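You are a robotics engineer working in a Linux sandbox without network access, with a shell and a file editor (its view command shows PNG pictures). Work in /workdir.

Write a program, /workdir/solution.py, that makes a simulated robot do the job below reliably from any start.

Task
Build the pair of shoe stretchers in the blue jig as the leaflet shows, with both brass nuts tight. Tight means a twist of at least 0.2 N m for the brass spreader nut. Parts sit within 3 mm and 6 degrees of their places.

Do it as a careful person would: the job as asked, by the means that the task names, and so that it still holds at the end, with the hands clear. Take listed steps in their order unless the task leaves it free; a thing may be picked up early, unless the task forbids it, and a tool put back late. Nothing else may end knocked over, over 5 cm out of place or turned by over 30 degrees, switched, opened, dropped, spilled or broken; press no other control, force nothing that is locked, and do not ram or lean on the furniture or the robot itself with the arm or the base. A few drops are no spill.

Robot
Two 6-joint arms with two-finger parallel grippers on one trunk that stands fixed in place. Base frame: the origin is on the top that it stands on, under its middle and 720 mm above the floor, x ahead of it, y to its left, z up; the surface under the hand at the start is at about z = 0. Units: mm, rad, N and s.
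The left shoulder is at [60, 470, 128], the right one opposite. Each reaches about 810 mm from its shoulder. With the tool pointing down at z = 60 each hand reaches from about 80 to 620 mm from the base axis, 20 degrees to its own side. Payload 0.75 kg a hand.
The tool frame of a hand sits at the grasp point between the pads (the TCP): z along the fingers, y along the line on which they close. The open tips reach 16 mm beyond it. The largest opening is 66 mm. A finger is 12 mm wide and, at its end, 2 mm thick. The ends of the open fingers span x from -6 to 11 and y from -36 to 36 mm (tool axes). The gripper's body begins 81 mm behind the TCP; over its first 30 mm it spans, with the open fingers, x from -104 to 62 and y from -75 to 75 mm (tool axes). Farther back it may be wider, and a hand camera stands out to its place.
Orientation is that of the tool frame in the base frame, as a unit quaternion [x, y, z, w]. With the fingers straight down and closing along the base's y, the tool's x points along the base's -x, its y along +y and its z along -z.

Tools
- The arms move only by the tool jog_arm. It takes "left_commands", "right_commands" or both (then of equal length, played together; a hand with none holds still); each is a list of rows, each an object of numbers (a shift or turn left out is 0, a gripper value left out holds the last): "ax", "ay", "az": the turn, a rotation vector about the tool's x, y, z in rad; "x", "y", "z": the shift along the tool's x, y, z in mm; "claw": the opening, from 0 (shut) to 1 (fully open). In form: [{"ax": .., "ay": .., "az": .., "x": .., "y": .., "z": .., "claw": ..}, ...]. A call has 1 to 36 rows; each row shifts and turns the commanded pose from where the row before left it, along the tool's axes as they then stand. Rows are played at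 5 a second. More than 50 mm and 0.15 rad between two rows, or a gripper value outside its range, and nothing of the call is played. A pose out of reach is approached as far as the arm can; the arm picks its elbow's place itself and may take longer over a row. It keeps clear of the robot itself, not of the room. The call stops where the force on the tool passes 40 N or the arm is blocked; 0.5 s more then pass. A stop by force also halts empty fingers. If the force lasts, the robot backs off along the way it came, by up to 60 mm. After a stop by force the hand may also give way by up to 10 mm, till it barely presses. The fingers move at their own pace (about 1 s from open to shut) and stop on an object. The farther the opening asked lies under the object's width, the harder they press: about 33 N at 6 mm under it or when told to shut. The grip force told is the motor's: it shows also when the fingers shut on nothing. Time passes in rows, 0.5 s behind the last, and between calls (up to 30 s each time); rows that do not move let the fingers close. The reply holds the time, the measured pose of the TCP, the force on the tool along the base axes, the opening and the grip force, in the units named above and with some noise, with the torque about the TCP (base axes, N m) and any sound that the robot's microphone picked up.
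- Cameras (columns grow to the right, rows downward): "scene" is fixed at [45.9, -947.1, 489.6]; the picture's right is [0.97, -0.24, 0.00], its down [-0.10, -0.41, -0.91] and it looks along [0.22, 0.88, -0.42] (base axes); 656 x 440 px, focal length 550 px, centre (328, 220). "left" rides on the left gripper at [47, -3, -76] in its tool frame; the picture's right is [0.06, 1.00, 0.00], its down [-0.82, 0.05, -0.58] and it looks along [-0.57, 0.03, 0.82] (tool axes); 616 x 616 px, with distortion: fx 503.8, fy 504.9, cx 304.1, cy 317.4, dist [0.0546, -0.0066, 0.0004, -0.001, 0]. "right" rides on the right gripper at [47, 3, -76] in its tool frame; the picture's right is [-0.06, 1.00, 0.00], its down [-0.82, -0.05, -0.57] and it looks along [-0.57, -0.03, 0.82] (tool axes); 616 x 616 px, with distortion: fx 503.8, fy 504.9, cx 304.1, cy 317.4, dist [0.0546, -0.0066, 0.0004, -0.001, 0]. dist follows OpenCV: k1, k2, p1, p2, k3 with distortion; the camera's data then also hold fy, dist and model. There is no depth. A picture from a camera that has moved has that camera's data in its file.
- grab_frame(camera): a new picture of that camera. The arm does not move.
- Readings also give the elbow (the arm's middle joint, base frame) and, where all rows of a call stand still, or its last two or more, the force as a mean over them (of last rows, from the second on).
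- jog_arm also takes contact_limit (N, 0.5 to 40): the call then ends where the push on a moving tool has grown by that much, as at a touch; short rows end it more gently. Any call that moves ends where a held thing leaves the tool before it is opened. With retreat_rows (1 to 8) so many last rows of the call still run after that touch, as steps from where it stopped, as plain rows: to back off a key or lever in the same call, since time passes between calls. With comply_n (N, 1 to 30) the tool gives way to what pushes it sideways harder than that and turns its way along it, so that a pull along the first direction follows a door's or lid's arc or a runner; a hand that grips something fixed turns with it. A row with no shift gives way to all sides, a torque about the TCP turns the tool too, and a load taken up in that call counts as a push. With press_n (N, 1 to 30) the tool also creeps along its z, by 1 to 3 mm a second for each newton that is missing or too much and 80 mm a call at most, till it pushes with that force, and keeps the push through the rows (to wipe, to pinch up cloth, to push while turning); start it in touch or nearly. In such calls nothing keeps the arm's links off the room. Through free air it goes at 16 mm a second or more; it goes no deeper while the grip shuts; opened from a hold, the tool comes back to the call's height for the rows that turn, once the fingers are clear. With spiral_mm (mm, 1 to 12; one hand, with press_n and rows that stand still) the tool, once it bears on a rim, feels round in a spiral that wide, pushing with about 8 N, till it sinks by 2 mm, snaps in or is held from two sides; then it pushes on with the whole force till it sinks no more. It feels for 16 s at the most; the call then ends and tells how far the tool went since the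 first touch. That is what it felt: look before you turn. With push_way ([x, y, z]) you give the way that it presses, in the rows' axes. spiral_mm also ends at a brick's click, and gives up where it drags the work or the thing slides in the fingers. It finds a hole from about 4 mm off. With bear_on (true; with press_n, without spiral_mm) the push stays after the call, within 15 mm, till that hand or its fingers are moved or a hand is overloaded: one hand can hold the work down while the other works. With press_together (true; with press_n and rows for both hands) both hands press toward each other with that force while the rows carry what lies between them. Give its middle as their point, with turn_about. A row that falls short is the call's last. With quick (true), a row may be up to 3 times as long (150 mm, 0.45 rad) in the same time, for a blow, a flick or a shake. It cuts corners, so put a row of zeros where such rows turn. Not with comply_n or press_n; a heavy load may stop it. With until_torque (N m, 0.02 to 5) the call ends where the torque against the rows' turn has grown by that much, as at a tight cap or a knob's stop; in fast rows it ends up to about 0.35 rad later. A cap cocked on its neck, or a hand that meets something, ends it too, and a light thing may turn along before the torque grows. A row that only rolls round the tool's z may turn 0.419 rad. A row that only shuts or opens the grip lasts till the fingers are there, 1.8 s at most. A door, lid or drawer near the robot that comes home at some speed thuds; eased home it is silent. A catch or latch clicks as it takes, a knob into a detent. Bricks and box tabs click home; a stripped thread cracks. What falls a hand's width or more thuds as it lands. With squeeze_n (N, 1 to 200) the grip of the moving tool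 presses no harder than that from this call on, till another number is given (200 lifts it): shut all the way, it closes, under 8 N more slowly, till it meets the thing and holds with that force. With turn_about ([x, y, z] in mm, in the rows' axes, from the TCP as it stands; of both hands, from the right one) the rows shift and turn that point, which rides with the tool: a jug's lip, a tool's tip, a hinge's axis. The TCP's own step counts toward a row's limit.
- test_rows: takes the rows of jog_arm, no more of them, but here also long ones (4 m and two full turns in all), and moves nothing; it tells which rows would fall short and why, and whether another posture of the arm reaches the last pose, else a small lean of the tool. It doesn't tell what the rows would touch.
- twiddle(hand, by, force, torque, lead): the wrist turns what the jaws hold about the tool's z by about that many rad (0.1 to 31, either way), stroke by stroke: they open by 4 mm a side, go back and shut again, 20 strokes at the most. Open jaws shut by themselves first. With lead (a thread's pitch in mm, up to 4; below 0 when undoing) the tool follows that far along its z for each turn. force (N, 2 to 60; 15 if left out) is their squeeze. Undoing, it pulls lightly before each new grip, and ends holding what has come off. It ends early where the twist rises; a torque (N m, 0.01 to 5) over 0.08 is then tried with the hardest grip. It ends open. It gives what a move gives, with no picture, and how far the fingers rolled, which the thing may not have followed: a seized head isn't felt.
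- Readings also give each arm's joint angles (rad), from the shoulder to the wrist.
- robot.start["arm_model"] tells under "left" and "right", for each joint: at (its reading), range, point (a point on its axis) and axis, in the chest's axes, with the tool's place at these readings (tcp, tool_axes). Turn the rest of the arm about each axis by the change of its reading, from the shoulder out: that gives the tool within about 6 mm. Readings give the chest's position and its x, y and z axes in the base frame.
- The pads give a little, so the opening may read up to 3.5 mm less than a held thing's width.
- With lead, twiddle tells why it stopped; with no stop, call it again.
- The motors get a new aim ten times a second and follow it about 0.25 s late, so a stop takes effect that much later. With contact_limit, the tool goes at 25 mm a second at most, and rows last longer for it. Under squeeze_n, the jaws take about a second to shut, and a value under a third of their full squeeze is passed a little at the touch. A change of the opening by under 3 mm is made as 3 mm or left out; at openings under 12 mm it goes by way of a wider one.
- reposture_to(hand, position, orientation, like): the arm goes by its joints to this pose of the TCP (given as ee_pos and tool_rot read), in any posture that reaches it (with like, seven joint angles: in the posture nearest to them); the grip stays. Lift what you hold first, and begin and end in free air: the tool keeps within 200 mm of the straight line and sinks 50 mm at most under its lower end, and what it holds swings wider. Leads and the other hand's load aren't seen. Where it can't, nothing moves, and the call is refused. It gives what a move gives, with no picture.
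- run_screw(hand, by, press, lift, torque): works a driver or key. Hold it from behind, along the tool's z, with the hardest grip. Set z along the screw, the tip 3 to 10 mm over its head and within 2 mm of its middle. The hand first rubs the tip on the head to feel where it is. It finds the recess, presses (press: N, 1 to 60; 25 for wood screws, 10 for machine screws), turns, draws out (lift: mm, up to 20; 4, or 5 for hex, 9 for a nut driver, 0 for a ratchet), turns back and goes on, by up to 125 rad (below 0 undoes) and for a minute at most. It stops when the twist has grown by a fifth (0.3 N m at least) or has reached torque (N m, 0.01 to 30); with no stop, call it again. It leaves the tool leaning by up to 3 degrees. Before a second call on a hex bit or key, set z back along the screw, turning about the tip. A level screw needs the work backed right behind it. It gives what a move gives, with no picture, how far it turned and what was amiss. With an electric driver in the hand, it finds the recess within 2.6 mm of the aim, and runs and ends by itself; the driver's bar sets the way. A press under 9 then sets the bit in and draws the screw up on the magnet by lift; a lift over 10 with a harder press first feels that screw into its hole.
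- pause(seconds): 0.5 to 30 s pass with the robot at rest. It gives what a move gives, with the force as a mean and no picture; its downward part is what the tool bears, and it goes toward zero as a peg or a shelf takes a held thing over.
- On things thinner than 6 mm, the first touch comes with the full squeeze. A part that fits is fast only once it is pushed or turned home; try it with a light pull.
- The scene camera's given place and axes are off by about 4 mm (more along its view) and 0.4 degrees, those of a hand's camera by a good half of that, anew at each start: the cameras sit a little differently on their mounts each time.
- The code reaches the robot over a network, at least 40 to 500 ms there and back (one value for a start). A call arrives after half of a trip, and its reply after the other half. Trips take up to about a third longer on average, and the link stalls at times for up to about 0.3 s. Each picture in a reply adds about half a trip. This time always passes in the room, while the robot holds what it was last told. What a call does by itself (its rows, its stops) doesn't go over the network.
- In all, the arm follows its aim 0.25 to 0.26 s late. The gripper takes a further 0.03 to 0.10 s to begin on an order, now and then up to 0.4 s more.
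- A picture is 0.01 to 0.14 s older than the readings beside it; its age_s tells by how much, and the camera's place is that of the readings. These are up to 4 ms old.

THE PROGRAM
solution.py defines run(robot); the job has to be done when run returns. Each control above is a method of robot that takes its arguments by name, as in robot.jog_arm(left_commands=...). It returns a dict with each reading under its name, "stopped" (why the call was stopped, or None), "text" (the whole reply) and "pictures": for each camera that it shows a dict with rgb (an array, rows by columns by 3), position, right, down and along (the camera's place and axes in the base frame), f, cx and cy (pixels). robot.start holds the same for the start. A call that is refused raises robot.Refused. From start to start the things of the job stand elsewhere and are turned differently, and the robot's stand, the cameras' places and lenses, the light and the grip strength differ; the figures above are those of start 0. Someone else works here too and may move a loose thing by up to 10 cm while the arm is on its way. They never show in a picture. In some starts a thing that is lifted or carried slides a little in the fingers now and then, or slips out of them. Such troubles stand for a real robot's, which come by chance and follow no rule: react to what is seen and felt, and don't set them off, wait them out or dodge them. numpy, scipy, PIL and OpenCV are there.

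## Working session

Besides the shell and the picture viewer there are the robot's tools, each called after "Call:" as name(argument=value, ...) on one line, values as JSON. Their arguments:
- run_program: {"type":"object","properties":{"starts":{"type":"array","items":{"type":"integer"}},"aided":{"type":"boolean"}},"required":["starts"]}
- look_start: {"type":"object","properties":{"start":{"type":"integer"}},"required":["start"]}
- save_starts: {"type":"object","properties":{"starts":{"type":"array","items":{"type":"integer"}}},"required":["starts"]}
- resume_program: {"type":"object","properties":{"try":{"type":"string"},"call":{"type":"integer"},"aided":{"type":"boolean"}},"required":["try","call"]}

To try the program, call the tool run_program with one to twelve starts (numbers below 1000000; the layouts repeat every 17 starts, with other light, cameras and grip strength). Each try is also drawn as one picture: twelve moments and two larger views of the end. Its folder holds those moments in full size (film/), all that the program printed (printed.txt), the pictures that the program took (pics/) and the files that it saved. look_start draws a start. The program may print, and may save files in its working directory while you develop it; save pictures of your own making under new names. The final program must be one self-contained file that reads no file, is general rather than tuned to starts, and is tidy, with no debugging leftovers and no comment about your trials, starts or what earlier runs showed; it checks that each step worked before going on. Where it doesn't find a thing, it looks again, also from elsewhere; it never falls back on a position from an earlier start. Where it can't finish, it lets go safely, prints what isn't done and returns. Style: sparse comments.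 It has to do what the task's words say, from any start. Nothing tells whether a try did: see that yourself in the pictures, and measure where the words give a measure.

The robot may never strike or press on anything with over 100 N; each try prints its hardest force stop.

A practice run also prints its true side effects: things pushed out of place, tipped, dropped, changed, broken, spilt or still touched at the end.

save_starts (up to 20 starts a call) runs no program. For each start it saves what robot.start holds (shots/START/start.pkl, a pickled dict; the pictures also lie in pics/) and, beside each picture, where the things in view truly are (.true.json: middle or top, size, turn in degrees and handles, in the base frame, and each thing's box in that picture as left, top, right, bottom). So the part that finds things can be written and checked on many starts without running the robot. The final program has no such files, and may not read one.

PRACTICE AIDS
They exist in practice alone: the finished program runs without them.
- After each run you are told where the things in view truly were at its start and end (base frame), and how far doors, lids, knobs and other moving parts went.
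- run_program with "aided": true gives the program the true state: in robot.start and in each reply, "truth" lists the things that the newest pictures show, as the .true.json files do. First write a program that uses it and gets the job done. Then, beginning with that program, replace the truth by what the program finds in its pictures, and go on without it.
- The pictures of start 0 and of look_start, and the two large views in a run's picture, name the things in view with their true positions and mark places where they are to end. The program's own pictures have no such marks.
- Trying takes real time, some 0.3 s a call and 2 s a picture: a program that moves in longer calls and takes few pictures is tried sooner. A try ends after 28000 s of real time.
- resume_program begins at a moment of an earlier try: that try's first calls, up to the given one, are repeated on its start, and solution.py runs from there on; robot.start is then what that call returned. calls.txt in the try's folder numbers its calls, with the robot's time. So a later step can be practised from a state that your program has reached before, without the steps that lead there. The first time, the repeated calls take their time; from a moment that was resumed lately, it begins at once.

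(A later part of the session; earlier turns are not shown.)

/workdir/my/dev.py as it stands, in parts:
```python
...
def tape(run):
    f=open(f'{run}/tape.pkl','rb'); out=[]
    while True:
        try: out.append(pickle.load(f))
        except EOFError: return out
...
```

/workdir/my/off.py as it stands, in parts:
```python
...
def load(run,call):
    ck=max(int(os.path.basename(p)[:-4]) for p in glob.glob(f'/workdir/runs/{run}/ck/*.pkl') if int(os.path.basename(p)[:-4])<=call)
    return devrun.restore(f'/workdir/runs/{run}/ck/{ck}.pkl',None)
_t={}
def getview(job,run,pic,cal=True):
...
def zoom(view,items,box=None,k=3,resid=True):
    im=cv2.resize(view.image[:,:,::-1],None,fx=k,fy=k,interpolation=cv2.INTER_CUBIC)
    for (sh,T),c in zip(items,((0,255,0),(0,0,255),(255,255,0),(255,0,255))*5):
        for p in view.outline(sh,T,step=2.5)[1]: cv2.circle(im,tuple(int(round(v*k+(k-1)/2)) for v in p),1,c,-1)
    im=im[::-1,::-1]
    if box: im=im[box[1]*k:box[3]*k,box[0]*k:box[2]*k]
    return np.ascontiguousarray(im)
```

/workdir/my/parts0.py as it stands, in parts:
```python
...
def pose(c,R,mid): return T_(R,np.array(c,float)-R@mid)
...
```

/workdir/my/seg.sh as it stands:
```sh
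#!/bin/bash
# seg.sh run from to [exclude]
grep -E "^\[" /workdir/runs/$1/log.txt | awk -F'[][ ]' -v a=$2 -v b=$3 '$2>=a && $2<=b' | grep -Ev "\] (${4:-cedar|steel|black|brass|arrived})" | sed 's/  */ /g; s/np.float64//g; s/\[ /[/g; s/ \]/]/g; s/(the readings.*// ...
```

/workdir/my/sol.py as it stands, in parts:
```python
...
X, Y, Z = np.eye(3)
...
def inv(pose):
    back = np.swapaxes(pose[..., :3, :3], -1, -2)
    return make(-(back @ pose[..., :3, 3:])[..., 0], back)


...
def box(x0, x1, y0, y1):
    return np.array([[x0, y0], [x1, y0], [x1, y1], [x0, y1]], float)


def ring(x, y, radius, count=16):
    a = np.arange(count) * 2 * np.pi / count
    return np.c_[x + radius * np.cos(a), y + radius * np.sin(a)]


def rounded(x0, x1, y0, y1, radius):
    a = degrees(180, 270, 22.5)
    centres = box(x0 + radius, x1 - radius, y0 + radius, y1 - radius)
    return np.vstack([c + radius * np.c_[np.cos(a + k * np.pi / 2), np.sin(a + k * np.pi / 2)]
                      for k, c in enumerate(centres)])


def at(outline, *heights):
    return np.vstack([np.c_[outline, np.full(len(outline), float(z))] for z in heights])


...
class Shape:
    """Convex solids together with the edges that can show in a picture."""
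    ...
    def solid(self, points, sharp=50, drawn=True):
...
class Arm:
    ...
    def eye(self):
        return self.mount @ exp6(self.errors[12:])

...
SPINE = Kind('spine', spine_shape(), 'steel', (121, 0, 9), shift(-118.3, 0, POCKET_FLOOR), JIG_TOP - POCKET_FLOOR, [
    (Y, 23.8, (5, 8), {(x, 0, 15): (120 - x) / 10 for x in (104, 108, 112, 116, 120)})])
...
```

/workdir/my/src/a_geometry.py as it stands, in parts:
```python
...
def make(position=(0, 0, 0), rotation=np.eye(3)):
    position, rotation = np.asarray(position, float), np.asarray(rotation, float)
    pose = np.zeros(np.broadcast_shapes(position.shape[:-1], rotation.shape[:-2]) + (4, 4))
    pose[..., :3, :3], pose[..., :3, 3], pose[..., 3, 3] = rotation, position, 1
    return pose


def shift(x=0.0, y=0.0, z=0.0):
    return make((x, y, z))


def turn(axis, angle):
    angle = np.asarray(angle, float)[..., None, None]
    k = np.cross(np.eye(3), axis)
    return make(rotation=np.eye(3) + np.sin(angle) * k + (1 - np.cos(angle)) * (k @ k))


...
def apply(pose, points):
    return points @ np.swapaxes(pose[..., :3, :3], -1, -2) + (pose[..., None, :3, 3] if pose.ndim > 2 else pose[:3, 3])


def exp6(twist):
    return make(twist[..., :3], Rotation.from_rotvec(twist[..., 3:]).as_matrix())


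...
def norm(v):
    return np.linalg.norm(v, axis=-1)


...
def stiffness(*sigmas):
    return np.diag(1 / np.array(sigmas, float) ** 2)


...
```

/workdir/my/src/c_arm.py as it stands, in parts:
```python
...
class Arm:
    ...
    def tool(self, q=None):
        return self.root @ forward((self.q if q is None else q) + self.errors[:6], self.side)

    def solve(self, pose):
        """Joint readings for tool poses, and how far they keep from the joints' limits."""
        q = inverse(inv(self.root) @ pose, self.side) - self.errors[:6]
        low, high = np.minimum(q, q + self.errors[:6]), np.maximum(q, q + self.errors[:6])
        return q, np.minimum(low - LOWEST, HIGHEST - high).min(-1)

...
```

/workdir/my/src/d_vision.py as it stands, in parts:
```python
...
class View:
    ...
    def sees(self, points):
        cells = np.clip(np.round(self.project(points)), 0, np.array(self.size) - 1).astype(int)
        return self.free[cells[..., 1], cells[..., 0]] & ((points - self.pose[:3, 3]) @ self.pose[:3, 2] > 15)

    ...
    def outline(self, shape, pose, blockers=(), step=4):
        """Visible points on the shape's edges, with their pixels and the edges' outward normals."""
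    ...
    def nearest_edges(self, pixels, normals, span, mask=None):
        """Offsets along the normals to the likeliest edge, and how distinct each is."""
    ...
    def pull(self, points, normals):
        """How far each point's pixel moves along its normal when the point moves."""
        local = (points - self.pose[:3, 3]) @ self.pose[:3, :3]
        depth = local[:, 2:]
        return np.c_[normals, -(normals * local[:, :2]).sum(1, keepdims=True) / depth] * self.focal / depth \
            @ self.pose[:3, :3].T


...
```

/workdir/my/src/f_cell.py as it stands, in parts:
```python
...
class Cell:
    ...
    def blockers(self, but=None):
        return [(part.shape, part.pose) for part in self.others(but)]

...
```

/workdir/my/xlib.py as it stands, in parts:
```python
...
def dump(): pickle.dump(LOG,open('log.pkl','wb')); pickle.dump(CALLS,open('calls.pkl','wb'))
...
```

View /workdir/my/o.png

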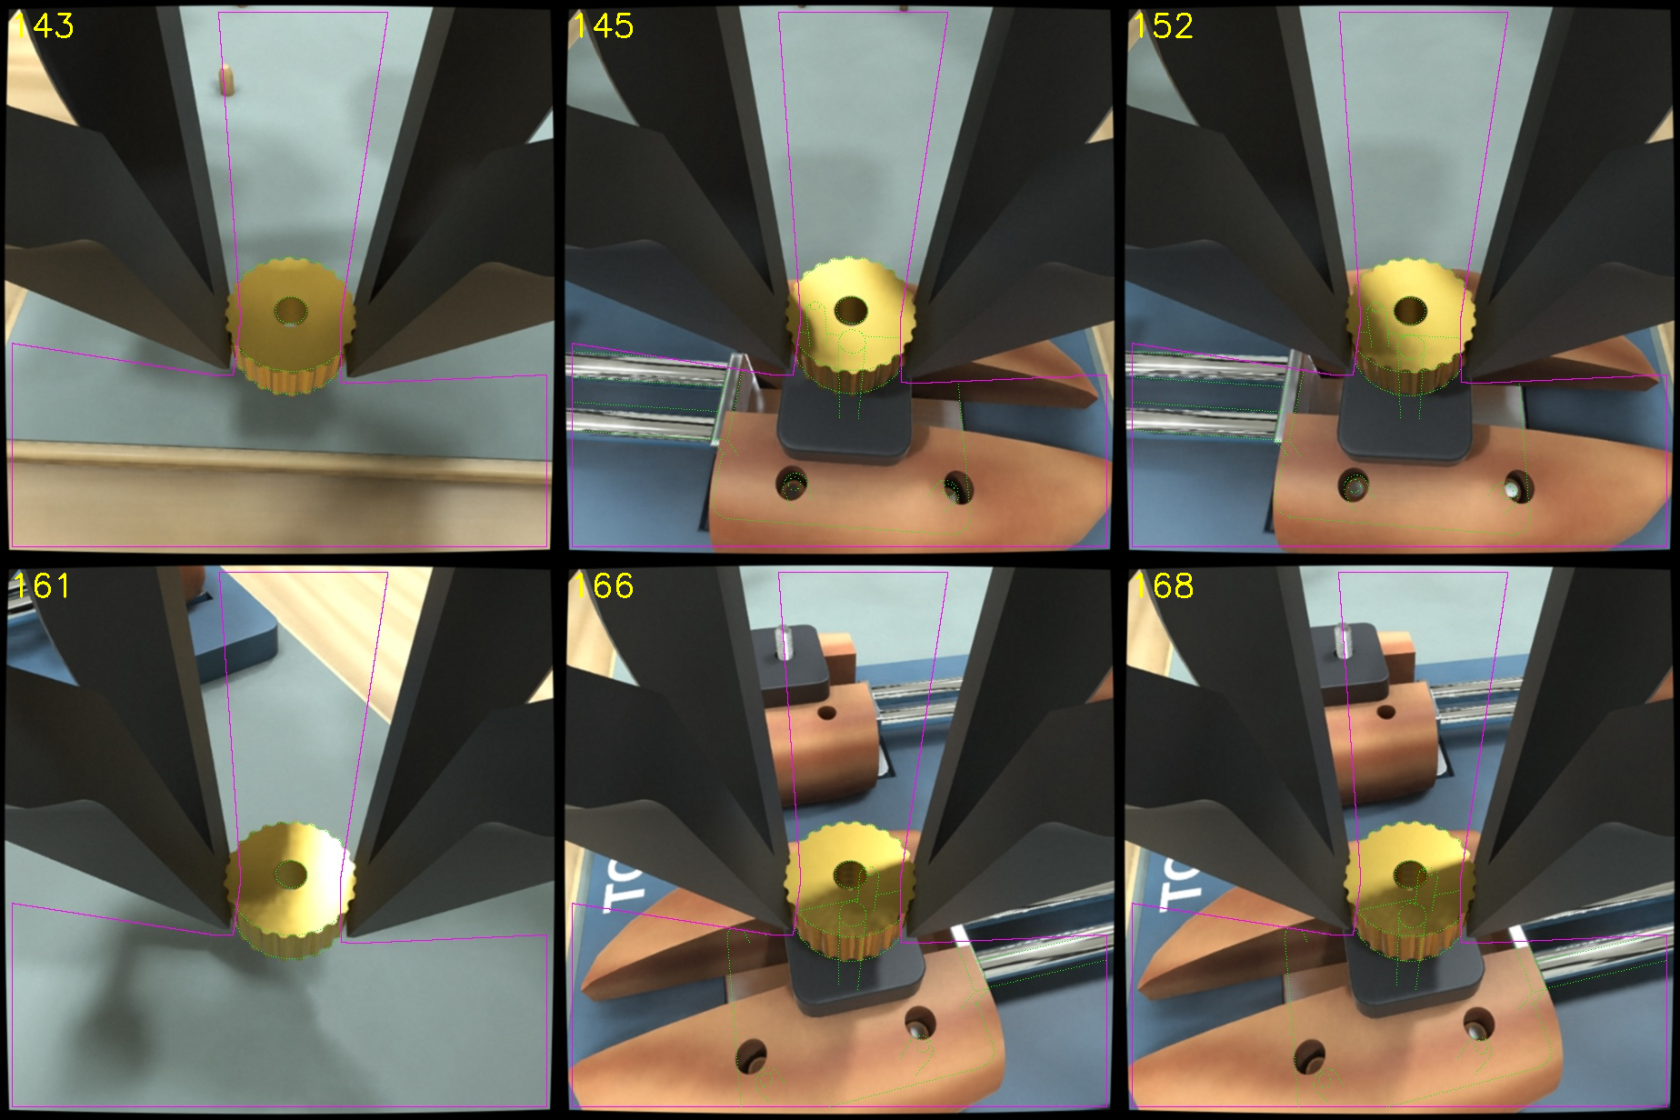

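```bash
cd /workdir/my; W=160 ./seg.sh 018_start6 100 700 'cedar|steel|black|brass|arrived|settle|plan|miss|spine 0|confirm|at grip|--' | head -150
```

```text
[100 p46 t193] found [('heel block', [-141.0, -288.0, 33.0]), ('heel block', [-115.0, -172.0, 33.0]), ('left toe half', [59.0, -369.0, 28.0]), ('right toe half'
[107 p47 t233] gripped 25.4 23.8
[109 p48 t235] load 0.72 ((0, 0, 0),) [0.48 0.16 -1.21 -0.13 0.39 -0.14] 25.4
[111 p49 t238] load 0.7 ((0, 0, 0),) [0.26 -0.05 -0.53 0.13 0.14 -0.04] 25.4
[114 p50 t243] load 0.71 ((0, 0, 0),) [0.74 0.14 -1.08 -0.17 0.31 0.19] 25.4
[116 p51 t245] load 0.7 ((0, 0, 0),) [0.11 -0.02 -0.16 0.01 0.06 0.01] 25.4
[117 p51 t247] down [0.33 -0.31 7.17]
[117 p51 t247] BLOCKED
[120 p52 t250] load 0.68 ((-6, 6, 0),) [-3.22 -0.16 4.91 -0.48 -0.19 -0.18] 25.4
[122 p52 t254] STOPPED jog_arm stopped in row 1 (left hand): the held thing left the tool; the commanded pose is now the measured one
[122 p52 t254] TROUBLE the left arm was stopped on its way
[130 p55 t268] review spine None [-5.07 175.14 39.92] 0.78 [-0.09 0.19 -0.51 0.38 0.24 -0.02]
[136 p58 t287] review spine None [-5.04 175.12 38.97] 0.82 [-0.02 -0.11 -0.08 -0.59 -0.22 -0.06]
[143 p59 t308] gripped 25.4 23.8
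[145 p60 t310] load 0.77 ((0, 0, 0),) [-0.8 0.51 -0.46 0.93 -0.56 0.22] 25.4
[147 p61 t314] load 0.76 ((0, 0, 0),) [-0.12 -0.26 -0.02 -0.53 0.1 -0.26] 25.4
[150 p62 t318] load 0.76 ((0, 0, 0),) [-0.25 -0.05 -0.02 -0.16 0.24 -0.1] 25.4
[152 p63 t321] load 0.76 ((0, 0, 0),) [0.03 -0.03 -0. -0.06 -0.1 -0.01] 25.4
[158 p64 t332] load 0.76 ((0, 0, 0),) [0.06 0.02 0.02 0.04 -0.04 0.04] 25.4
[159 p64 t334] down [0.38 -0.69 0.14]
[164 p65 t339] SET spine -1 0.77 0.77 [1.11 -1.01 -0.] [1.15 -0.97 1.14 0.17 0.31 0.04]
[173 p66 t365] gripped 31.6 32.8
[175 p67 t367] load 0.93 ((0, 0, 0),) [-0.5 -0.14 -0.08 -0.25 0.12 -0.14] 31.6
[177 p68 t374] load 0.93 ((0, 0, 0),) [-0.23 -0.11 0.12 -0.25 -0.24 -0.04] 31.2
[180 p68 t380] put [0.19 0.66 1.08]
[185 p69 t385] rests 0.96 ((1.2994838309015404), (0.010293650314376682))
[192 p70 t403] gripped 31.6 32.8
[194 p71 t405] load 0.93 ((0, 0, 0),) [-0.93 -0.04 -0.7 -0.12 0.15 -0.05] 31.4
[196 p72 t411] load 0.91 ((0, 0, 0),) [0.02 -0.06 -0.07 -0.22 0.1 -0.13] 31.4
[202 p73 t423] load 0.9 ((0, 0, 0),) [0.01 -0.02 -0.04 -0.05 0.03 -0.13] 31.4
[208 p74 t434] load 0.9 ((0, 0, 0),) [-0.02 -0.01 0.03 -0.06 -0.03 -0.09] 31.4
[209 p74 t436] down [0.42 -0.53 25.67]
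[209 p74 t436] BLOCKED
[212 p75 t440] load 0.91 ((0, 0, 0),) [-0.07 0.01 0.08 0.22 -0.02 -0.07] 31.4
[217 p76 t449] load 0.91 ((0, 0, 0),) [0.03 -0.02 -0.05 -0.15 0. -0.06] 31.4
[221 p77 t456] load 0.9 ((0, 0, 0),) [0.02 -0.01 -0.06 -0.1 0. -0.07] 31.4
[223 p78 t458] load 0.9 ((0, 0, 0),) [-0. -0.01 -0. -0.05 0.01 -0.01] 31.4
[224 p78 t460] down [-0.79 1.11 19.53]
[226 p78 t463] home [0.75 -0.06 1.34]
[231 p79 t469] SET left toe half 1 0.88 0.95 [0.64 -0.18 0.02] [1.18 0.14 0.68 0.36 0.06 -0.36]
[237 p82 t479] review spine 1 [-15.62 54.46 49.39] 0.75 [1.03 1.18 0.31 -0.05 -0. -0.26]
[237 p82 t479] review left toe half None [74.74 80.73 41.68] 0.96 [0.57 0.47 0.54 0.33 -0.26 -0.02]
[245 p83 t496] gripped 30.8 32.8
[247 p84 t498] load 0.91 ((0, 0, 0),) [-0.46 0.29 0.02 0.5 0.2 0.9] 30.8
[249 p85 t501] load 0.9 ((0, 0, 0),) [0.08 0. -0.03 0.08 -0.28 0.06] 30.8
[255 p86 t512] load 0.89 ((0, 0, 0),) [0.03 0.01 -0.07 0.05 0.06 0.08] 30.8
[256 p86 t514] down [-0.62 0.06 18.69]
[258 p86 t517] home [-0.22 0.8 0.99]
[263 p87 t522] SET left toe half -1 0.82 0.97 [0.27 0.25 0.02] [-0.39 0.48 1.49 -0.06 0.05 -0.73]
[269 p90 t534] review spine 1 [-14.59 55.21 49.4] 0.69 [-0.12 0.22 0.27 0.41 -0.02 0.03]
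[269 p90 t534] review left toe half 1 [75.24 81.08 42.56] 0.94 [0.11 -0.45 0.42 0.08 0.24 -0.03]
[269 p90 t534] review left toe half None [75.73 -29.33 41.71] 0.96 [-0.11 0.55 0.85 0.01 -0.13 -0.44]
[276 p91 t549] gripped 30.0 32.8
[278 p92 t551] load 0.96 ((0, 0, 0),) [-0.38 0.74 -0.59 0.23 0.05 -0.79] 30.0
[280 p93 t555] load 0.93 ((0, 0, 0),) [0.01 0.05 0.03 -0.07 0.01 -0.07] 29.8
[286 p94 t566] load 0.93 ((0, 0, 0),) [0.01 0. 0.01 -0.03 -0.13 -0.06] 29.8
[288 p95 t569] load 0.94 ((0, 0, 0),) [-0.01 -0. 0.03 0. 0.08 -0.01] 29.8
[289 p95 t571] down [-0.48 -0.15 16.61]
[291 p95 t574] home [-0.11 0.71 1.11]
[296 p96 t579] SET right toe half 1 0.97 0.92 [-0.53 -0.21 0.02] [-0.61 -0.34 -0.22 -0.31 0. 0.17]
[303 p97 t597] gripped 31.6 32.8
[305 p98 t599] load 0.87 ((0, 0, 0),) [0.4 -0.54 -0.04 -0.08 -0.71 0.16] 31.6
[307 p99 t602] load 0.85 ((0, 0, 0),) [-0.15 0.02 0.11 0.1 0.07 0.03] 31.6
[313 p100 t614] load 0.95 ((0, 0, 0),) [-0.63 0.02 -0.03 -0.25 0.68 0.04] 31.6
[314 p100 t615] down [-0.63 0.14 18.08]
[316 p100 t619] home [-0.72 0.52 0.97]
[321 p101 t624] SET right toe half -1 0.82 0.98 [-0.26 0.73 -0.] [-0.74 0.48 1.4 -0.16 -0.01 0.19]
[327 p104 t635] review spine -1 [-14.37 -55.93 49.4] 0.68 [-0.15 0.17 0.3 0.25 0.08 0.15]
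[327 p104 t635] review left toe half -1 [75.71 -29.19 42.69] 0.94 [-0.08 -0.18 0.17 0.38 0.18 -0.04]
[327 p104 t635] review right toe half 1 [74.34 28.56 41.72] 0.93 [0.35 -0.74 0.9 -0.51 0.17 0.43]
[327 p104 t635] review right toe half None [74.83 -82.48 41.71] 0.96 [-0.34 -0.15 0.83 -0.32 -0.05 0.06]
[334 p105 t650] gripped 44.4 44.4
[336 p106 t652] load 0.87 ((0, 0, 0),) [-0.53 -0.27 0.03 -0.23 -0.04 -0.28] 44.4
[337 p106 t656] STOPPED jog_arm stopped in row 8 (right hand): the held thing left the tool; the commanded pose is now the measured one
[337 p106 t656] TROUBLE the right arm was stopped on its way
[345 p109 t667] review spine -1 [-14.49 -55.61 49.4] 0.68 [-0.15 0.26 0.07 0.24 -0.05 -0.12]
[351 p112 t680] review spine 1 [-15.17 54.78 49.4] 0.7 [0.21 0.12 0.17 0.45 -0.15 -0.02]
[351 p112 t680] review spine -1 [-14.66 -55.68 49.4] 0.72 [0.02 -0.18 0.61 0.05 -0.04 0.06]
[351 p112 t680] review right toe half -1 [74.49 -82.48 42.67] 0.96 [0.07 0.34 -0.15 0.11 0.32 -0.07]
[358 p113 t698] gripped 44.8 44.4
[360 p114 t700] load 0.86 ((0, 0, 0),) [-0.02 -0.27 0.23 0.23 -0.17 0.46] 44.8
[362 p115 t707] load 0.86 ((0, 0, 0),) [-0.04 0.03 -0.02 -0.15 -0.01 -0.07] 44.8
[365 p116 t711] load 0.85 ((0, 0, 0),) [-0. 0.02 0. -0.02 0. 0.03] 44.8
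[366 p116 t713] down [0.26 -0.51 13.38]
[368 p116 t716] home [0.39 -0.59 1.36]
[373 p117 t722] SET heel block 1 0.77 0.84 [0.27 -0.99 0.01] [0.5 -1.41 1.07 -0.37 -0.04 0.09]
[381 p120 t742] review spine 1 [-15.45 54.28 49.4] 0.55 [0.75 0.54 0.58 0.34 0.33 0.06]
[381 p120 t742] review heel block None [-95.07 53.81 46.01] 0.91 [0.12 -0.01 0.93 -0.11 0.09 -0.]
[389 p121 t763] gripped 53.6 54.8
[391 p122 t765] load 0.84 ((0, 0, 0),) [-0.95 0.23 0.49 0.72 -0.75 -0.06] 53.6
[393 p123 t770] load 0.84 ((0, 0, 0),) [0.03 0.03 -0.11 0.03 0.09 -0.12] 53.6
[395 p123 t774] put [0.96 -0.39 0.68]
[400 p124 t779] rests 0.65 ((1.241612544891695), (0.039366879109636765))
[406 p127 t787] review heel block None [-68. 222.4 32.] 0.93 [-0.35 1.55 0.48 -0.07 0.18 -0.62]
[412 p128 t802] gripped 44.8 44.4
[414 p129 t804] load 0.87 ((0, 0, 0),) [-0.51 0.13 -0.08 -0.28 0.16 -0.07] 44.8
[417 p130 t813] load 0.86 ((0, 0, 0),) [-0.03 -0.03 0.05 0.02 -0.02 -0.04] 44.6
[422 p131 t822] load 0.86 ((0, 0, 0),) [0.01 -0. -0.01 0.05 -0.02 -0.01] 44.6
[425 p132 t827] load 0.86 ((0, 0, 0),) [-0.01 -0.01 0.01 0.05 -0.02 0.01] 44.6
[426 p132 t829] down [-0.67 0.52 18.89]
[428 p132 t832] home [-0.87 -0.12 1.08]
[433 p133 t838] SET heel block -1 0.77 0.85 [0.2 0.9 0.02] [0.42 1.2 1.12 0.36 0.03 -0.37]
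[441 p136 t858] review spine -1 [-14.43 -55.35 49.4] 0.55 [-0.52 -0.41 0.81 -1. 0.03 -0.21]
[441 p136 t858] review heel block 1 [-94.92 53.84 46.99] 0.88 [0.12 0.03 -0.15 0.07 -0.01 0.1]
[441 p136 t858] review heel block None [-94.76 -54.57 46.01] 0.9 [-0.11 -0.2 1.02 0.24 0.1 0.02]
[449 p137 t878] gripped 29.0 30.0
[451 p138 t880] load 0.92 ((0, 0, 0),) [-0.36 0.2 0.64 -0.05 -1.06 0.17] 29.0
[454 p139 t890] load 0.85 ((0, 0, 0),) [-0.34 -0.2 -0.47 -0.26 2.17 -0.06] 28.8
[457 p140 t895] load 0.82 ((0, 0, 0),) [-0.19 0.3 1.32 0.64 0.2 0.43] 28.8
[458 p140 t897] down [0.5 0. 31.53]
[460 p140 t901] home [0.21 -1.33 1.74]
[465 p141 t906] SET wedge 1 0.88 0.88 [0.57 -0.64 -0.] [0.45 -0.55 0.64 -0.95 0.16 -0.04]
[472 p142 t921] gripped 29.4 30.0
[474 p143 t923] load 0.93 ((0, 0, 0),) [-0.81 0.2 0.58 0.13 -0.1 0.14] 29.4
[476 p144 t929] load 0.9 ((0, 0, 0),) [0.19 0.02 -0.02 0.05 0.06 0.04] 29.4
[479 p145 t933] load 0.86 ((0, 0, 0),) [-0.01 -0.02 0.01 0.07 0.04 0.07] 29.4
[480 p145 t935] down [0.18 0.02 31.28]
[482 p145 t939] home [-0.29 -0.77 1.13]
[487 p146 t944] SET wedge -1 0.88 0.92 [0.09 -0.82 -0.] [0.16 -1.3 0.42 -0.33 0.02 1.02]
[493 p147 t960] TROUBLE the left arm was stopped on its way
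[504 p150 t975] review nut None [-115.91 428.62 13.88] 0.94 [-0.09 -0.38 -0.52 -0.02 0.81 -3.49]
[509 p151 t986] TROUBLE the fingers do not get round the nut
[520 p154 t1001] review nut None [-116.06 428.52 13.4] 0.94 [0.09 -0.14 -0.08 -0.02 0.01 1.15]
[524 p155 t1011] TROUBLE the left arm was stopped on its way
[526 p155 t1012] Traceback (most recent call last):
[526 p155 t1012] cpu 100.285856834
```

```bash
cd /workdir/my; cat > t12.py <<'EOF'
from off import *
run='018_start6'
job=load(run,109)
v=getview(job,run,48)
part=job.arms[0].load
print(part.kind.name)
a=zoom(v,[(part.shape,v.tool@part.pose)],(100,150,560,616),2)
job=load(run,170)
v=getview(job,run,65)
sp=[p for p in job.parts if p.kind is SPINE and p.station==-1][0]
b=zoom(v,[],(100,150,560,616),2)
cv2.imwrite('a.png',np.hstack([a,b]))
EOF
python t12.py
```

```text
spine
```

View /workdir/my/a.png

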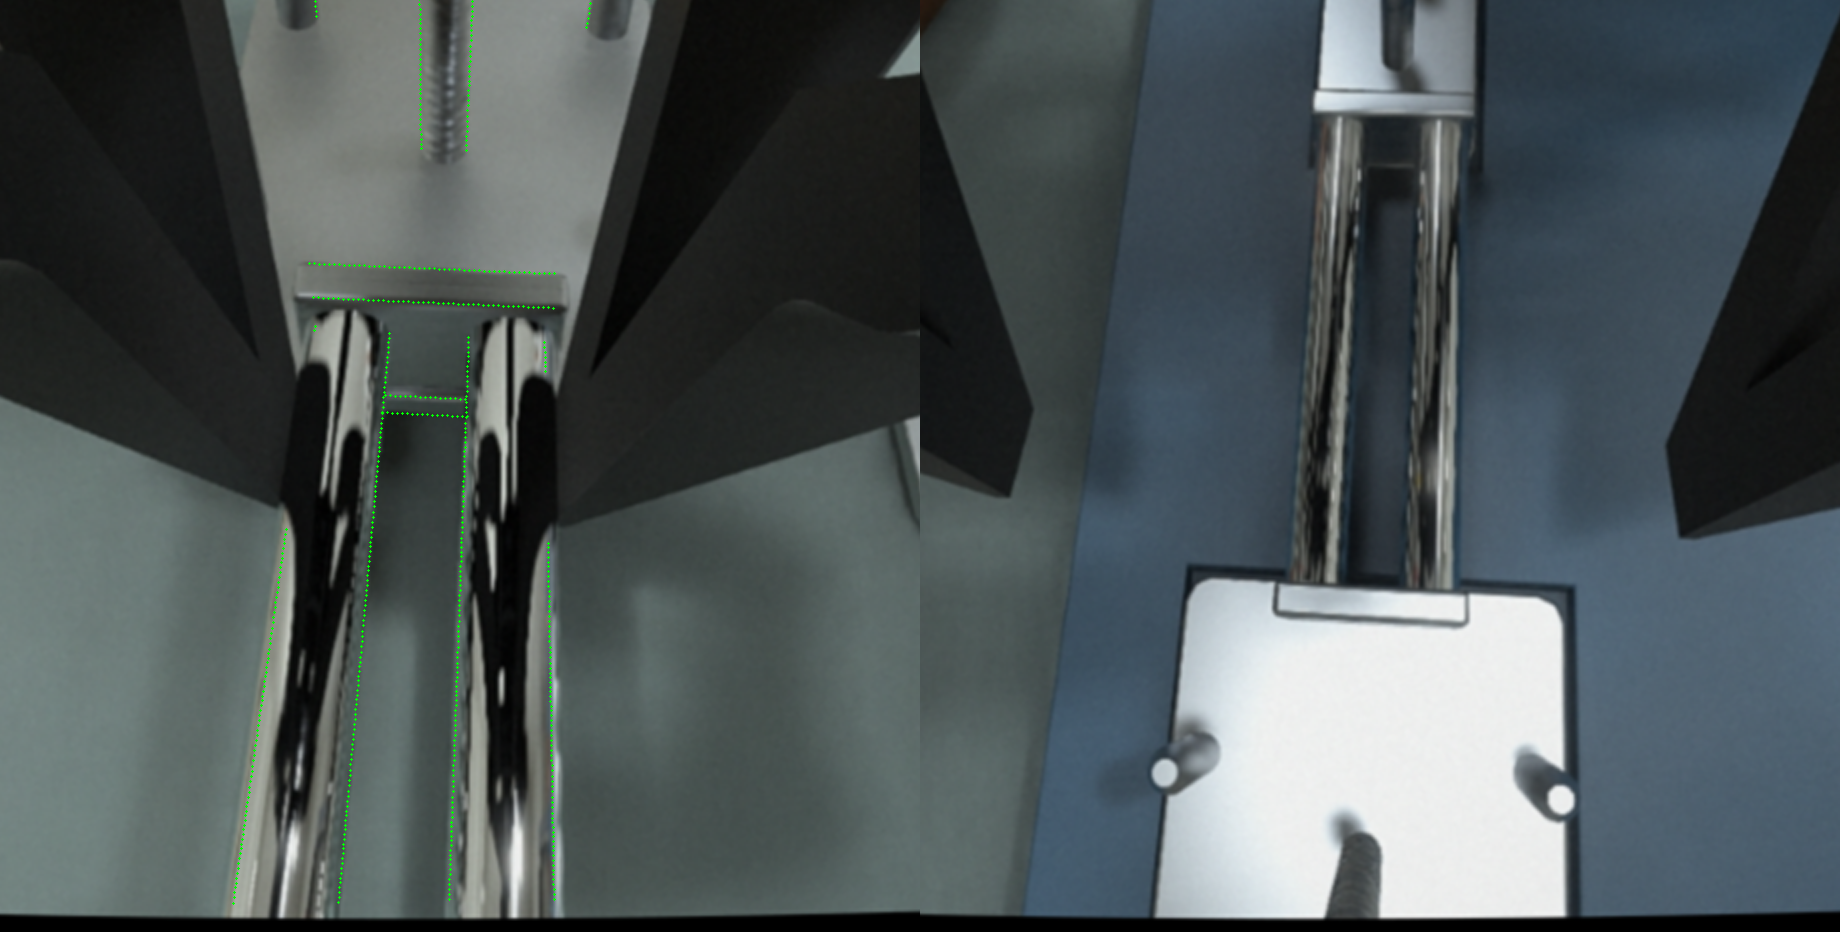

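```bash
cd /workdir/my; cat shapefit.py fit_spine.py | head -120; cat dev.py
```

```text
from vis0 import *
from scipy.spatial import cKDTree
def closest(E,tree,X):
    _,i=tree.query(X,k=min(12,len(E))); A=E[i,:3]; D=E[i,3:6]-A
    t=np.clip(((X[:,None]-A)*D).sum(2)/(D*D).sum(2),0,1); P=A+t[...,None]*D
    k=np.linalg.norm(P-X[:,None],axis=2).argmin(1); return P[np.arange(len(X)),k]
def fit_shape(build,par,free,obs,rngs,reg=3.0,step=4,others=None,verbose=True):
    """obs: list of dict(view, T (cam<-obj), W (6x6 prior), T0)"""
    for rng in rngs:
        sh=build(par); pert=[]
        for k in free:
            p=dict(par); p[k]+=0.01; E=build(p).E; pert.append((E,cKDTree((E[:,:3]+E[:,3:6])/2)))
        data=[]
        for o in obs:
            v=o['view']; X,uv,nr,sil,tag=sh.outline(o['T'],v,step)
            if 'hide' in o:
                k=~o['hide'](o,X); X,uv,nr,sil,tag=X[k],uv[k],nr[k],sil[k],tag[k]
            if len(X)<5: data.append(None); continue
            off,w=find_edges(v,uv,nr,rng); J=jac(v,app(o['T'],X),nr)
            Jp=np.array([(((closest(E,t,X)-X)/0.01)@o['T'][:3,:3].T*J[:,:3]).sum(1) for E,t in pert]).T.reshape(len(X),len(free))
            data.append([J,Jp,off,w,np.zeros(6)])
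        dp=np.zeros(len(free)); s=max(rng/2,0.6)
        for it in range(5):
            Hp=np.eye(len(free))/reg**2; gp=np.zeros(len(free)); back=[]
            for o,d in zip(obs,data):
                if d is None: back.append(None); continue
                J,Jp,r,w0,dx=d; w=w0/(1+((r-J@dx-Jp@dp)/s)**2)**2/s**2/4
                A=np.linalg.inv(J.T@(J*w[:,None])+o['W']); B=J.T@(Jp*w[:,None]); g=J.T@(w*r)-o['W']@log6(o['T']@inv(o['T0']))
                Hp+=Jp.T@(Jp*w[:,None])-B.T@A@B; gp+=Jp.T@(w*r)-B.T@A@g; back.append((A,B,g))
            dp=np.linalg.solve(Hp,gp) if len(free) else dp
            for d,b in zip(data,back):
                if d is not None: d[4]=b[0]@(b[2]-b[1]@dp)
            s=max(s*0.75,rng/8,0.6)
        res=[]
        for o,d in zip(obs,data):
            if d is not None:
                o['T']=exp6(d[4])@o['T']; r=(d[2]-d[0]@d[4]-d[1]@dp)[d[3]>0]; res.append(r); o['inl']=(np.abs(r)<1).sum()/len(d[2])
                o['H']=d[0].T@(d[0]*(d[3]/(1+((d[2]-d[0]@d[4]-d[1]@dp)/0.6)**2)**2/0.36/4)[:,None])
            else: o['inl']=0; o['H']=np.zeros((6,6))
        for k,x in zip(free,dp): par[k]+=x
        res=np.concatenate(res)
    if verbose:
        sd=np.sqrt(np.diag(np.linalg.inv(Hp))) if len(free) else []
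        print('med',np.median(np.abs(res)).round(3),'inl',(np.abs(res)<1).mean().round(3),' '.join(f'{k}={par[k]:.2f}({e:.2f})' for k,e in zip(free,sd)))
    return par
WC=np.diag(1/np.array([8,8,8,.07,.07,.07])**2)
def box(x0,x1,y0,y1): return np.array([[x0,y0],[x1,y0],[x1,y1],[x0,y1]],float)
def prism(xy,z0,z1): return np.vstack([at(xy,z0),at(xy,z1)])
def world(p):
    s=Shape().solid(prism(rrect(348,0,270,p['jw'],p['jr']),11,25),draw=False); s.loop(at(rrect(348,0,270,p['jw'],p['jr']),25),[0,0,1],1)
    for y in(-p['py'],p['py']):
        for a,b,w in((p['t0'],p['t1'],p['tw']),(p['h0'],p['h1'],p['hw'])):
            P=at(box(a,b,y-w/2,y+w/2),25)
            for k,n in enumerate(([0,1,0],[-1,0,0],[0,-1,0],[1,0,0])):
                n=np.array(n,float); s.edge(P[k],P[(k+1)%4],n,np.array([0,0,1.]),1,2)
    s.loop(at(box(p['mx0'],p['mx1'],-p['my'],p['my']),p['mz']),[0,0,1],3)
    return s.done()
from parts0 import *
G=[dict(V=views(s,range(32,39)),T=T_(None,[239.8,175.3,11])) for s in(3,5,7)]
p=pickle.load(open('spine.pkl','rb')); p.update(p3=197,y3=22.5,h3=22,sx=172,sr=3,st=2.4,sh=57)
obs=joint(spine,p,[k for k in p if k not in()],G,[7,7,6,6,5,4,4,3,3,3,2.5,2.5,2.5])
pickle.dump(p,open('spine2.pkl','wb')); 
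sh=spine(p); im=[draw(obs[k]['view'],[(sh,obs[k]['T'])],scale=2) for k in (0,3,6,12)]
grid([im[0][150:850,200:900],im[1][500:1200,400:1100],im[2][450:1150,280:980],im[3][500:1200,100:800]],2,'a.png')
# development wrapper: logs every call, keeps replies for offline replay
import os, sys, time, pickle, traceback
os.environ.setdefault('OPENBLAS_NUM_THREADS','1')
import numpy as np, cv2
np.set_printoptions(precision=2,suppress=True,linewidth=200)
LOGFILE='log.txt'
STATE=dict(n=0,pic=-1,time=0)
def log(*a):
    with open(LOGFILE,'a') as f: print(f"[{STATE['n']} p{STATE['pic']} t{STATE['time']:.0f}]",*a,file=f)
class Recorder:
    def __init__(s,robot):
        s.robot=robot; s.start=robot.start; s.Refused=robot.Refused; s.f=open('tape.pkl','wb'); os.makedirs('tp',exist_ok=True)
    def __getattr__(s,name):
        def call(**kw):
            r=getattr(s.robot,name)(**kw); STATE['n']+=1; STATE['time']=r.get('time',STATE['time'])
            d=dict(r)
            if d.get('pictures'):
                d['pictures']={}
                for k,p in r['pictures'].items():
                    STATE['pic']+=1; cv2.imwrite(f"tp/{STATE['pic']}.png",p['rgb'][:,:,::-1],[cv2.IMWRITE_PNG_COMPRESSION,1]); d['pictures'][k]={**p,'rgb':STATE['pic']}
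            pickle.dump((name,kw,d),s.f); s.f.flush()
            if r.get('stopped'): log('STOPPED',name,r['stopped'])
            return r
        return call
class End(BaseException): pass
def tape(run):
    f=open(f'{run}/tape.pkl','rb'); out=[]
    while True:
        try: out.append(pickle.load(f))
        except EOFError: return out
class Player:
    class Refused(Exception): pass
    def __init__(s,run,until=10**9): s.run=run; s.t=tape(run)[:until]; s.i=0; s.start={}; STATE.update(n=0,pic=-1,time=0)
    def __getattr__(s,name):
        def call(**kw):
            if s.i>=len(s.t): raise End('tape ended')
            n,k,d=s.t[s.i]; s.i+=1
            if n!=name or set(k)!=set(kw): raise End(f'diverged at {s.i}: {n} {list(k)} vs {name} {list(kw)}')
            d=dict(d); STATE['n']+=1; STATE['time']=d.get('time',STATE['time'])
            if d.get('pictures'):
                d['pictures']={c:{**p,'rgb':cv2.imread(f"{s.run}/tp/{p['rgb']}.png")[:,:,::-1].copy()} for c,p in d['pictures'].items()}; STATE['pic']+=1
            return d
        return call
def draw(view,items=(),mask=True):
    im=view.image[:,:,::-1].copy()
    if mask: im[cv2.morphologyEx(view.free.astype(np.uint8),cv2.MORPH_GRADIENT,np.ones((2,2),np.uint8))>0]=(255,0,255)
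    for sh,T in items:
        for p in view.outline(sh,T,step=3)[1]: cv2.circle(im,tuple(int(round(v)) for v in p),0,(0,255,0),-1)
    return np.ascontiguousarray(im[::-1,::-1])
def grid(ims,cols,path,size=None):
    ims=[cv2.resize(i,(size,size),interpolation=cv2.INTER_AREA) if size else i for i in ims]
    while len(ims)%cols: ims.append(np.zeros_like(ims[0]))
    cv2.imwrite(path,np.vstack([np.hstack(ims[i:i+cols]) for i in range(0,len(ims),cols)]))
```

```bash
cd /workdir/my; cat > fit2.py <<'EOF'
from off import *
from scipy.spatial import cKDTree
def closest(E,tree,X):
    _,i=tree.query(X,k=min(12,len(E))); A=E[i,:3]; D=E[i,3:6]-A
    t=np.clip(((X[:,None]-A)*D).sum(2)/(D*D).sum(2),0,1); P=A+t[...,None]*D
    k=np.linalg.norm(P-X[:,None],axis=2).argmin(1); return P[np.arange(len(X)),k]
def pics(run):
    t=_t.get(run) if False else tape(f'/workdir/runs/{run}')
    return [(i+1,p['rgb']) for i,(n,k,d) in enumerate(t) if d.get('pictures') for p in d['pictures'].values()]
def gather(run,kinds,far=270,maxcall=10**9):
    cks=sorted(int(os.path.basename(p)[:-4]) for p in glob.glob(f'/workdir/runs/{run}/ck/*.pkl'))
    cks=[c for c in cks if c<=maxcall]
    P=pics(run); groups=[]; final=load(run,cks[-1])
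    for a,b in zip(cks,cks[1:]):
        ja,jb=load(run,a),load(run,b)
        for call,pic in P:
            if not a<call<=b: continue
            v=None
            firstpic=call==min(c for c,_ in P if c>a)
            held=any(x.load for x in ja.arms)
            # parts at rest in this picture
            if held: job=jb if (not any(x.load for x in jb.arms) and call>=[c for c,_ in P if c<=b][-1]) else None
            else: job=ja if firstpic else None
            if job is None: continue
            final.parts=job.parts
            for x in final.arms: x.load=None
            v=getview(final,run,pic)
            for p in job.parts:
                if p.kind in kinds and norm(v.pose[:3,3]-p.place)<far and v.sees(p.points).mean()>0.25:
                    g=next((g for g in groups if g['kind'] is p.kind and norm(g['place']-p.place)<2 and g['station']==p.station and g['n']==sum(bool(q.station) for q in job.parts)*bool(p.station)),None)
                    if g is None: g=dict(kind=p.kind,place=p.place,pose=p.pose.copy(),station=p.station,views=[],run=run,n=sum(bool(q.station) for q in job.parts)*bool(p.station)); groups.append(g)
                    g['views'].append((v,job.blockers(p),pic))
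    return groups
def fit(build,par,free,groups,spans,reg=2.0):
    for span in spans:
        sh=build(par); pert=[]
        for k in free:
            p=dict(par); p[k]+=0.01; E=build(p).edges; pert.append((E,cKDTree((E[:,:3]+E[:,3:6])/2)))
        data=[]
        for g in groups:
            rows=[]; pivot=make(apply(g['pose'],sh.middle))
            for v,bl,_ in g['views']:
                pts,px,nr=v.outline(sh,g['pose'],bl,4)
                if len(pts)<5: continue
                off,w=v.nearest_edges(px,nr,span); pull=v.pull(pts,nr); Xl=apply(inv(g['pose']),pts)
                Jp=np.array([(((closest(E,t,Xl)-Xl)/0.01)@g['pose'][:3,:3].T*pull).sum(1) for E,t in pert]).T.reshape(len(pts),len(free))
                rows.append(np.c_[pull,np.cross(pts-pivot[:3,3],pull),off,w,Jp])
            data.append([np.vstack(rows),np.zeros(6),pivot] if rows else None)
        dp=np.zeros(len(free)); s=max(span/2,0.6)
        for it in range(5):
            Hp=np.eye(len(free))/reg**2; gp=np.zeros(len(free)); back=[]
            for g,d in zip(groups,data):
                if d is None: back.append(None); continue
                R,dx,_=d; J,r,w0,Jp=R[:,:6],R[:,6],R[:,7],R[:,8:]
                w=w0/(1+((r-J@dx-Jp@dp)/s)**2)**2/s**2/4
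                A=np.linalg.inv(J.T@(J*w[:,None])+g['prior']); B=J.T@(Jp*w[:,None]); gg=J.T@(w*r)
                Hp+=Jp.T@(Jp*w[:,None])-B.T@A@B; gp+=Jp.T@(w*r)-B.T@A@gg; back.append((A,B,gg))
            dp=np.linalg.solve(Hp,gp) if len(free) else dp
            for d,b in zip(data,back):
                if d is not None: d[1]=b[0]@(b[2]-b[1]@dp)
            s=max(s*0.75,span/8,0.6)
        res=[]
        for g,d in zip(groups,data):
            if d is not None:
                g['pose']=d[2]@exp6(d[1])@inv(d[2])@g['pose']; R=d[0]; r=(R[:,6]-R[:,:6]@d[1]-R[:,8:]@dp); res.append(r[R[:,7]>0]); g['inl']=((np.abs(r)<1)*R[:,7]).mean()
        for k,x in zip(free,dp): par[k]+=x
        res=np.concatenate(res)
    sd=np.sqrt(np.diag(np.linalg.inv(Hp))) if len(free) else []
    print('med',np.median(np.abs(res)).round(3),'inl',(np.abs(res)<1).mean().round(3),' '.join(f'{k}={par[k]:.2f}({e:.2f})' for k,e in zip(free,sd)))
    return par
EOF
cat > t13.py <<'EOF'
from fit2 import *
def spine(p):
    s=Shape().solid(at(rounded(p['h0'],p['h1'],-p['hw'],p['hw'],p['r']),0,p['t']))
    s.solid(at(rounded(p['t0'],p['t1'],-p['tw'],p['tw'],p['r']),0,p['t']))
    for x in (p['u0'],p['u1']): s.solid(at(box(x,x+p['ut'],-p['uw'],p['uw']),3,p['uh']))
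    for y in (-p['ty'],p['ty']): s.solid(at(ring(y,p['tz'],p['tr'],20),p['u0']+3,p['u1']+1)[:,[2,0,1]])
    for x,y,top in ((p['p0'],0,p['ph']),(p['p1'],0,p['ph']),(p['p2'],-p['y2'],p['ph2']),(p['p2'],p['y2'],p['ph2']),(p['p3'],-p['y3'],p['h3']),(p['p3'],p['y3'],p['h3'])):
        s.solid(np.vstack([at(ring(x,y,p['pr']),3,top-p['pc']),at(ring(x,y,p['pt']),top)]))
    return s.solid(np.vstack([at(ring(170,0,p['sr']),3,p['sh']-p['sc']),at(ring(170,0,p['st']),p['sh'])]))
par=dict(h0=.3,h1=57.7,hw=14.7,r=4.5,t=4,t0=132.3,t1=205.7,tw=29.7,u0=52.3,u1=133.3,ut=4.2,uw=13.5,uh=21,ty=8.5,tz=15,tr=4.5,p0=10,p1=35,ph=30.3,ph2=30.3,p2=158,y2=25,p3=196,y3=23,h3=24.3,pr=3,pc=2.8,pt=1.5,sr=3,sh=57,sc=1,st=2.4)
G=[]
for s in (0,3,5,6,7,10):
    G+=[g for g in gather(f'018_start{s}',[SPINE],maxcall=260) if g['n']<=2]
for g in G:
    onmat=abs(g['pose'][2,3]-11)<1.5 and abs(g['pose'][2,2]-1)<.001
    if onmat or g['station']:
        h=np.arctan2(g['pose'][1,0],g['pose'][0,0]); g['pose']=shift(*g['pose'][:2,3],11 if onmat else 22)@turn(Z,h)
    g['prior']=stiffness(3,3,0.003 if onmat else 1,*[0.0001 if onmat or g['station'] else .05]*2,.05)
fit(spine,par,[],G,(5,3))
fit(spine,par,list(par),G,(4,4,3,3,2.5,2.5,2.5))
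for g in G: print(g['run'],g['station'],g['n'],[p for _,_,p in g['views']],g['pose'][:3,3],round(g.get('inl',0),2))
pickle.dump(par,open('spine3.pkl','wb'))
g=[g for g in G if g['station']][0]; g2=G[0]
cv2.imwrite('a.png',np.hstack([zoom(x['views'][0][0],[(spine(par),x['pose'])],None,2)[:,200:1100] for x in (g,g2)]))
EOF
time python t13.py
```

```text
med 0.382 inl 0.782 
med 0.257 inl 0.863 h0=-0.02(0.09) h1=57.85(0.08) hw=14.70(0.02) r=4.31(0.09) t=3.95(0.07) t0=132.17(0.05) t1=205.78(0.08) tw=29.68(0.02) u0=51.69(0.06) u1=133.38(0.05) ut=4.49(0.03) uw=13.85(0.03) uh=20.90(0.08) ty=8.54(0.01) tz=14.87(0.12) tr=4.57(0.01) p0=9.74(0.11) p1=34.69(0.09) ph=30.45(0.13) ph2=30.57(0.09) p2=157.80(0.05) y2=25.01(0.02) p3=195.99(0.10) y3=23.07(0.03) h3=24.27(0.14) pr=2.96(0.01) pc=3.10(0.12) pt=1.62(0.02) sr=2.99(0.02) sh=57.36(0.08) sc=1.51(0.19) st=1.96(0.04)
018_start0 None 0 [48] [-26.83 265.03  10.99] 0.9
018_start0 None 0 [62] [-108.    175.19   11.  ] 0.85
018_start0 -1 2 [68] [-117.41  -55.43   21.44] 0.86
018_start3 None 0 [48] [-108.28  270.17   11.  ] 0.85
018_start3 1 1 [55] [-119.08   55.64   22.28] 0.75
018_start3 None 0 [56] [-107.88  175.39   11.  ] 0.75
018_start3 -1 2 [62] [-117.18  -55.53   21.62] 0.82
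018_start5 None 0 [48] [-108.18  270.11   11.  ] 0.86
018_start5 None 0 [62, 80] [-119.89   55.51   25.19] 0.42
018_start5 None 0 [62, 63] [-108.08  175.3    11.  ] 0.78
018_start5 None 0 [79, 84] [-230.32  -45.38    0.5 ] 0.65
018_start6 None 0 [47] [-108.28  270.21   11.  ] 0.86
018_start6 None 0 [59] [-107.67  175.42   11.  ] 0.83
018_start6 -1 2 [65] [-117.04  -56.02   21.73] 0.82
018_start7 None 0 [48] [-101.57  322.61   11.  ] 0.86
018_start7 None 0 [53] [-114.22   56.76   24.51] 0.81
018_start7 None 0 [54] [-108.15  175.17   11.  ] 0.84
018_start7 None 0 [66, 67, 71] [-233.02  179.58    0.35] 0.85
018_start10 None 0 [48] [153.7  302.59  11.  ] 0.85
018_start10 None 0 [48, 56] [-107.75  175.46   11.  ] 0.74
018_start10 1 1 [55] [-118.97   55.66   21.94] 0.74
018_start10 -1 2 [61] [-118.5   -55.75   21.02] 0.85
real	0m27.140s
user	0m26.847s
sys	0m0.168s
```

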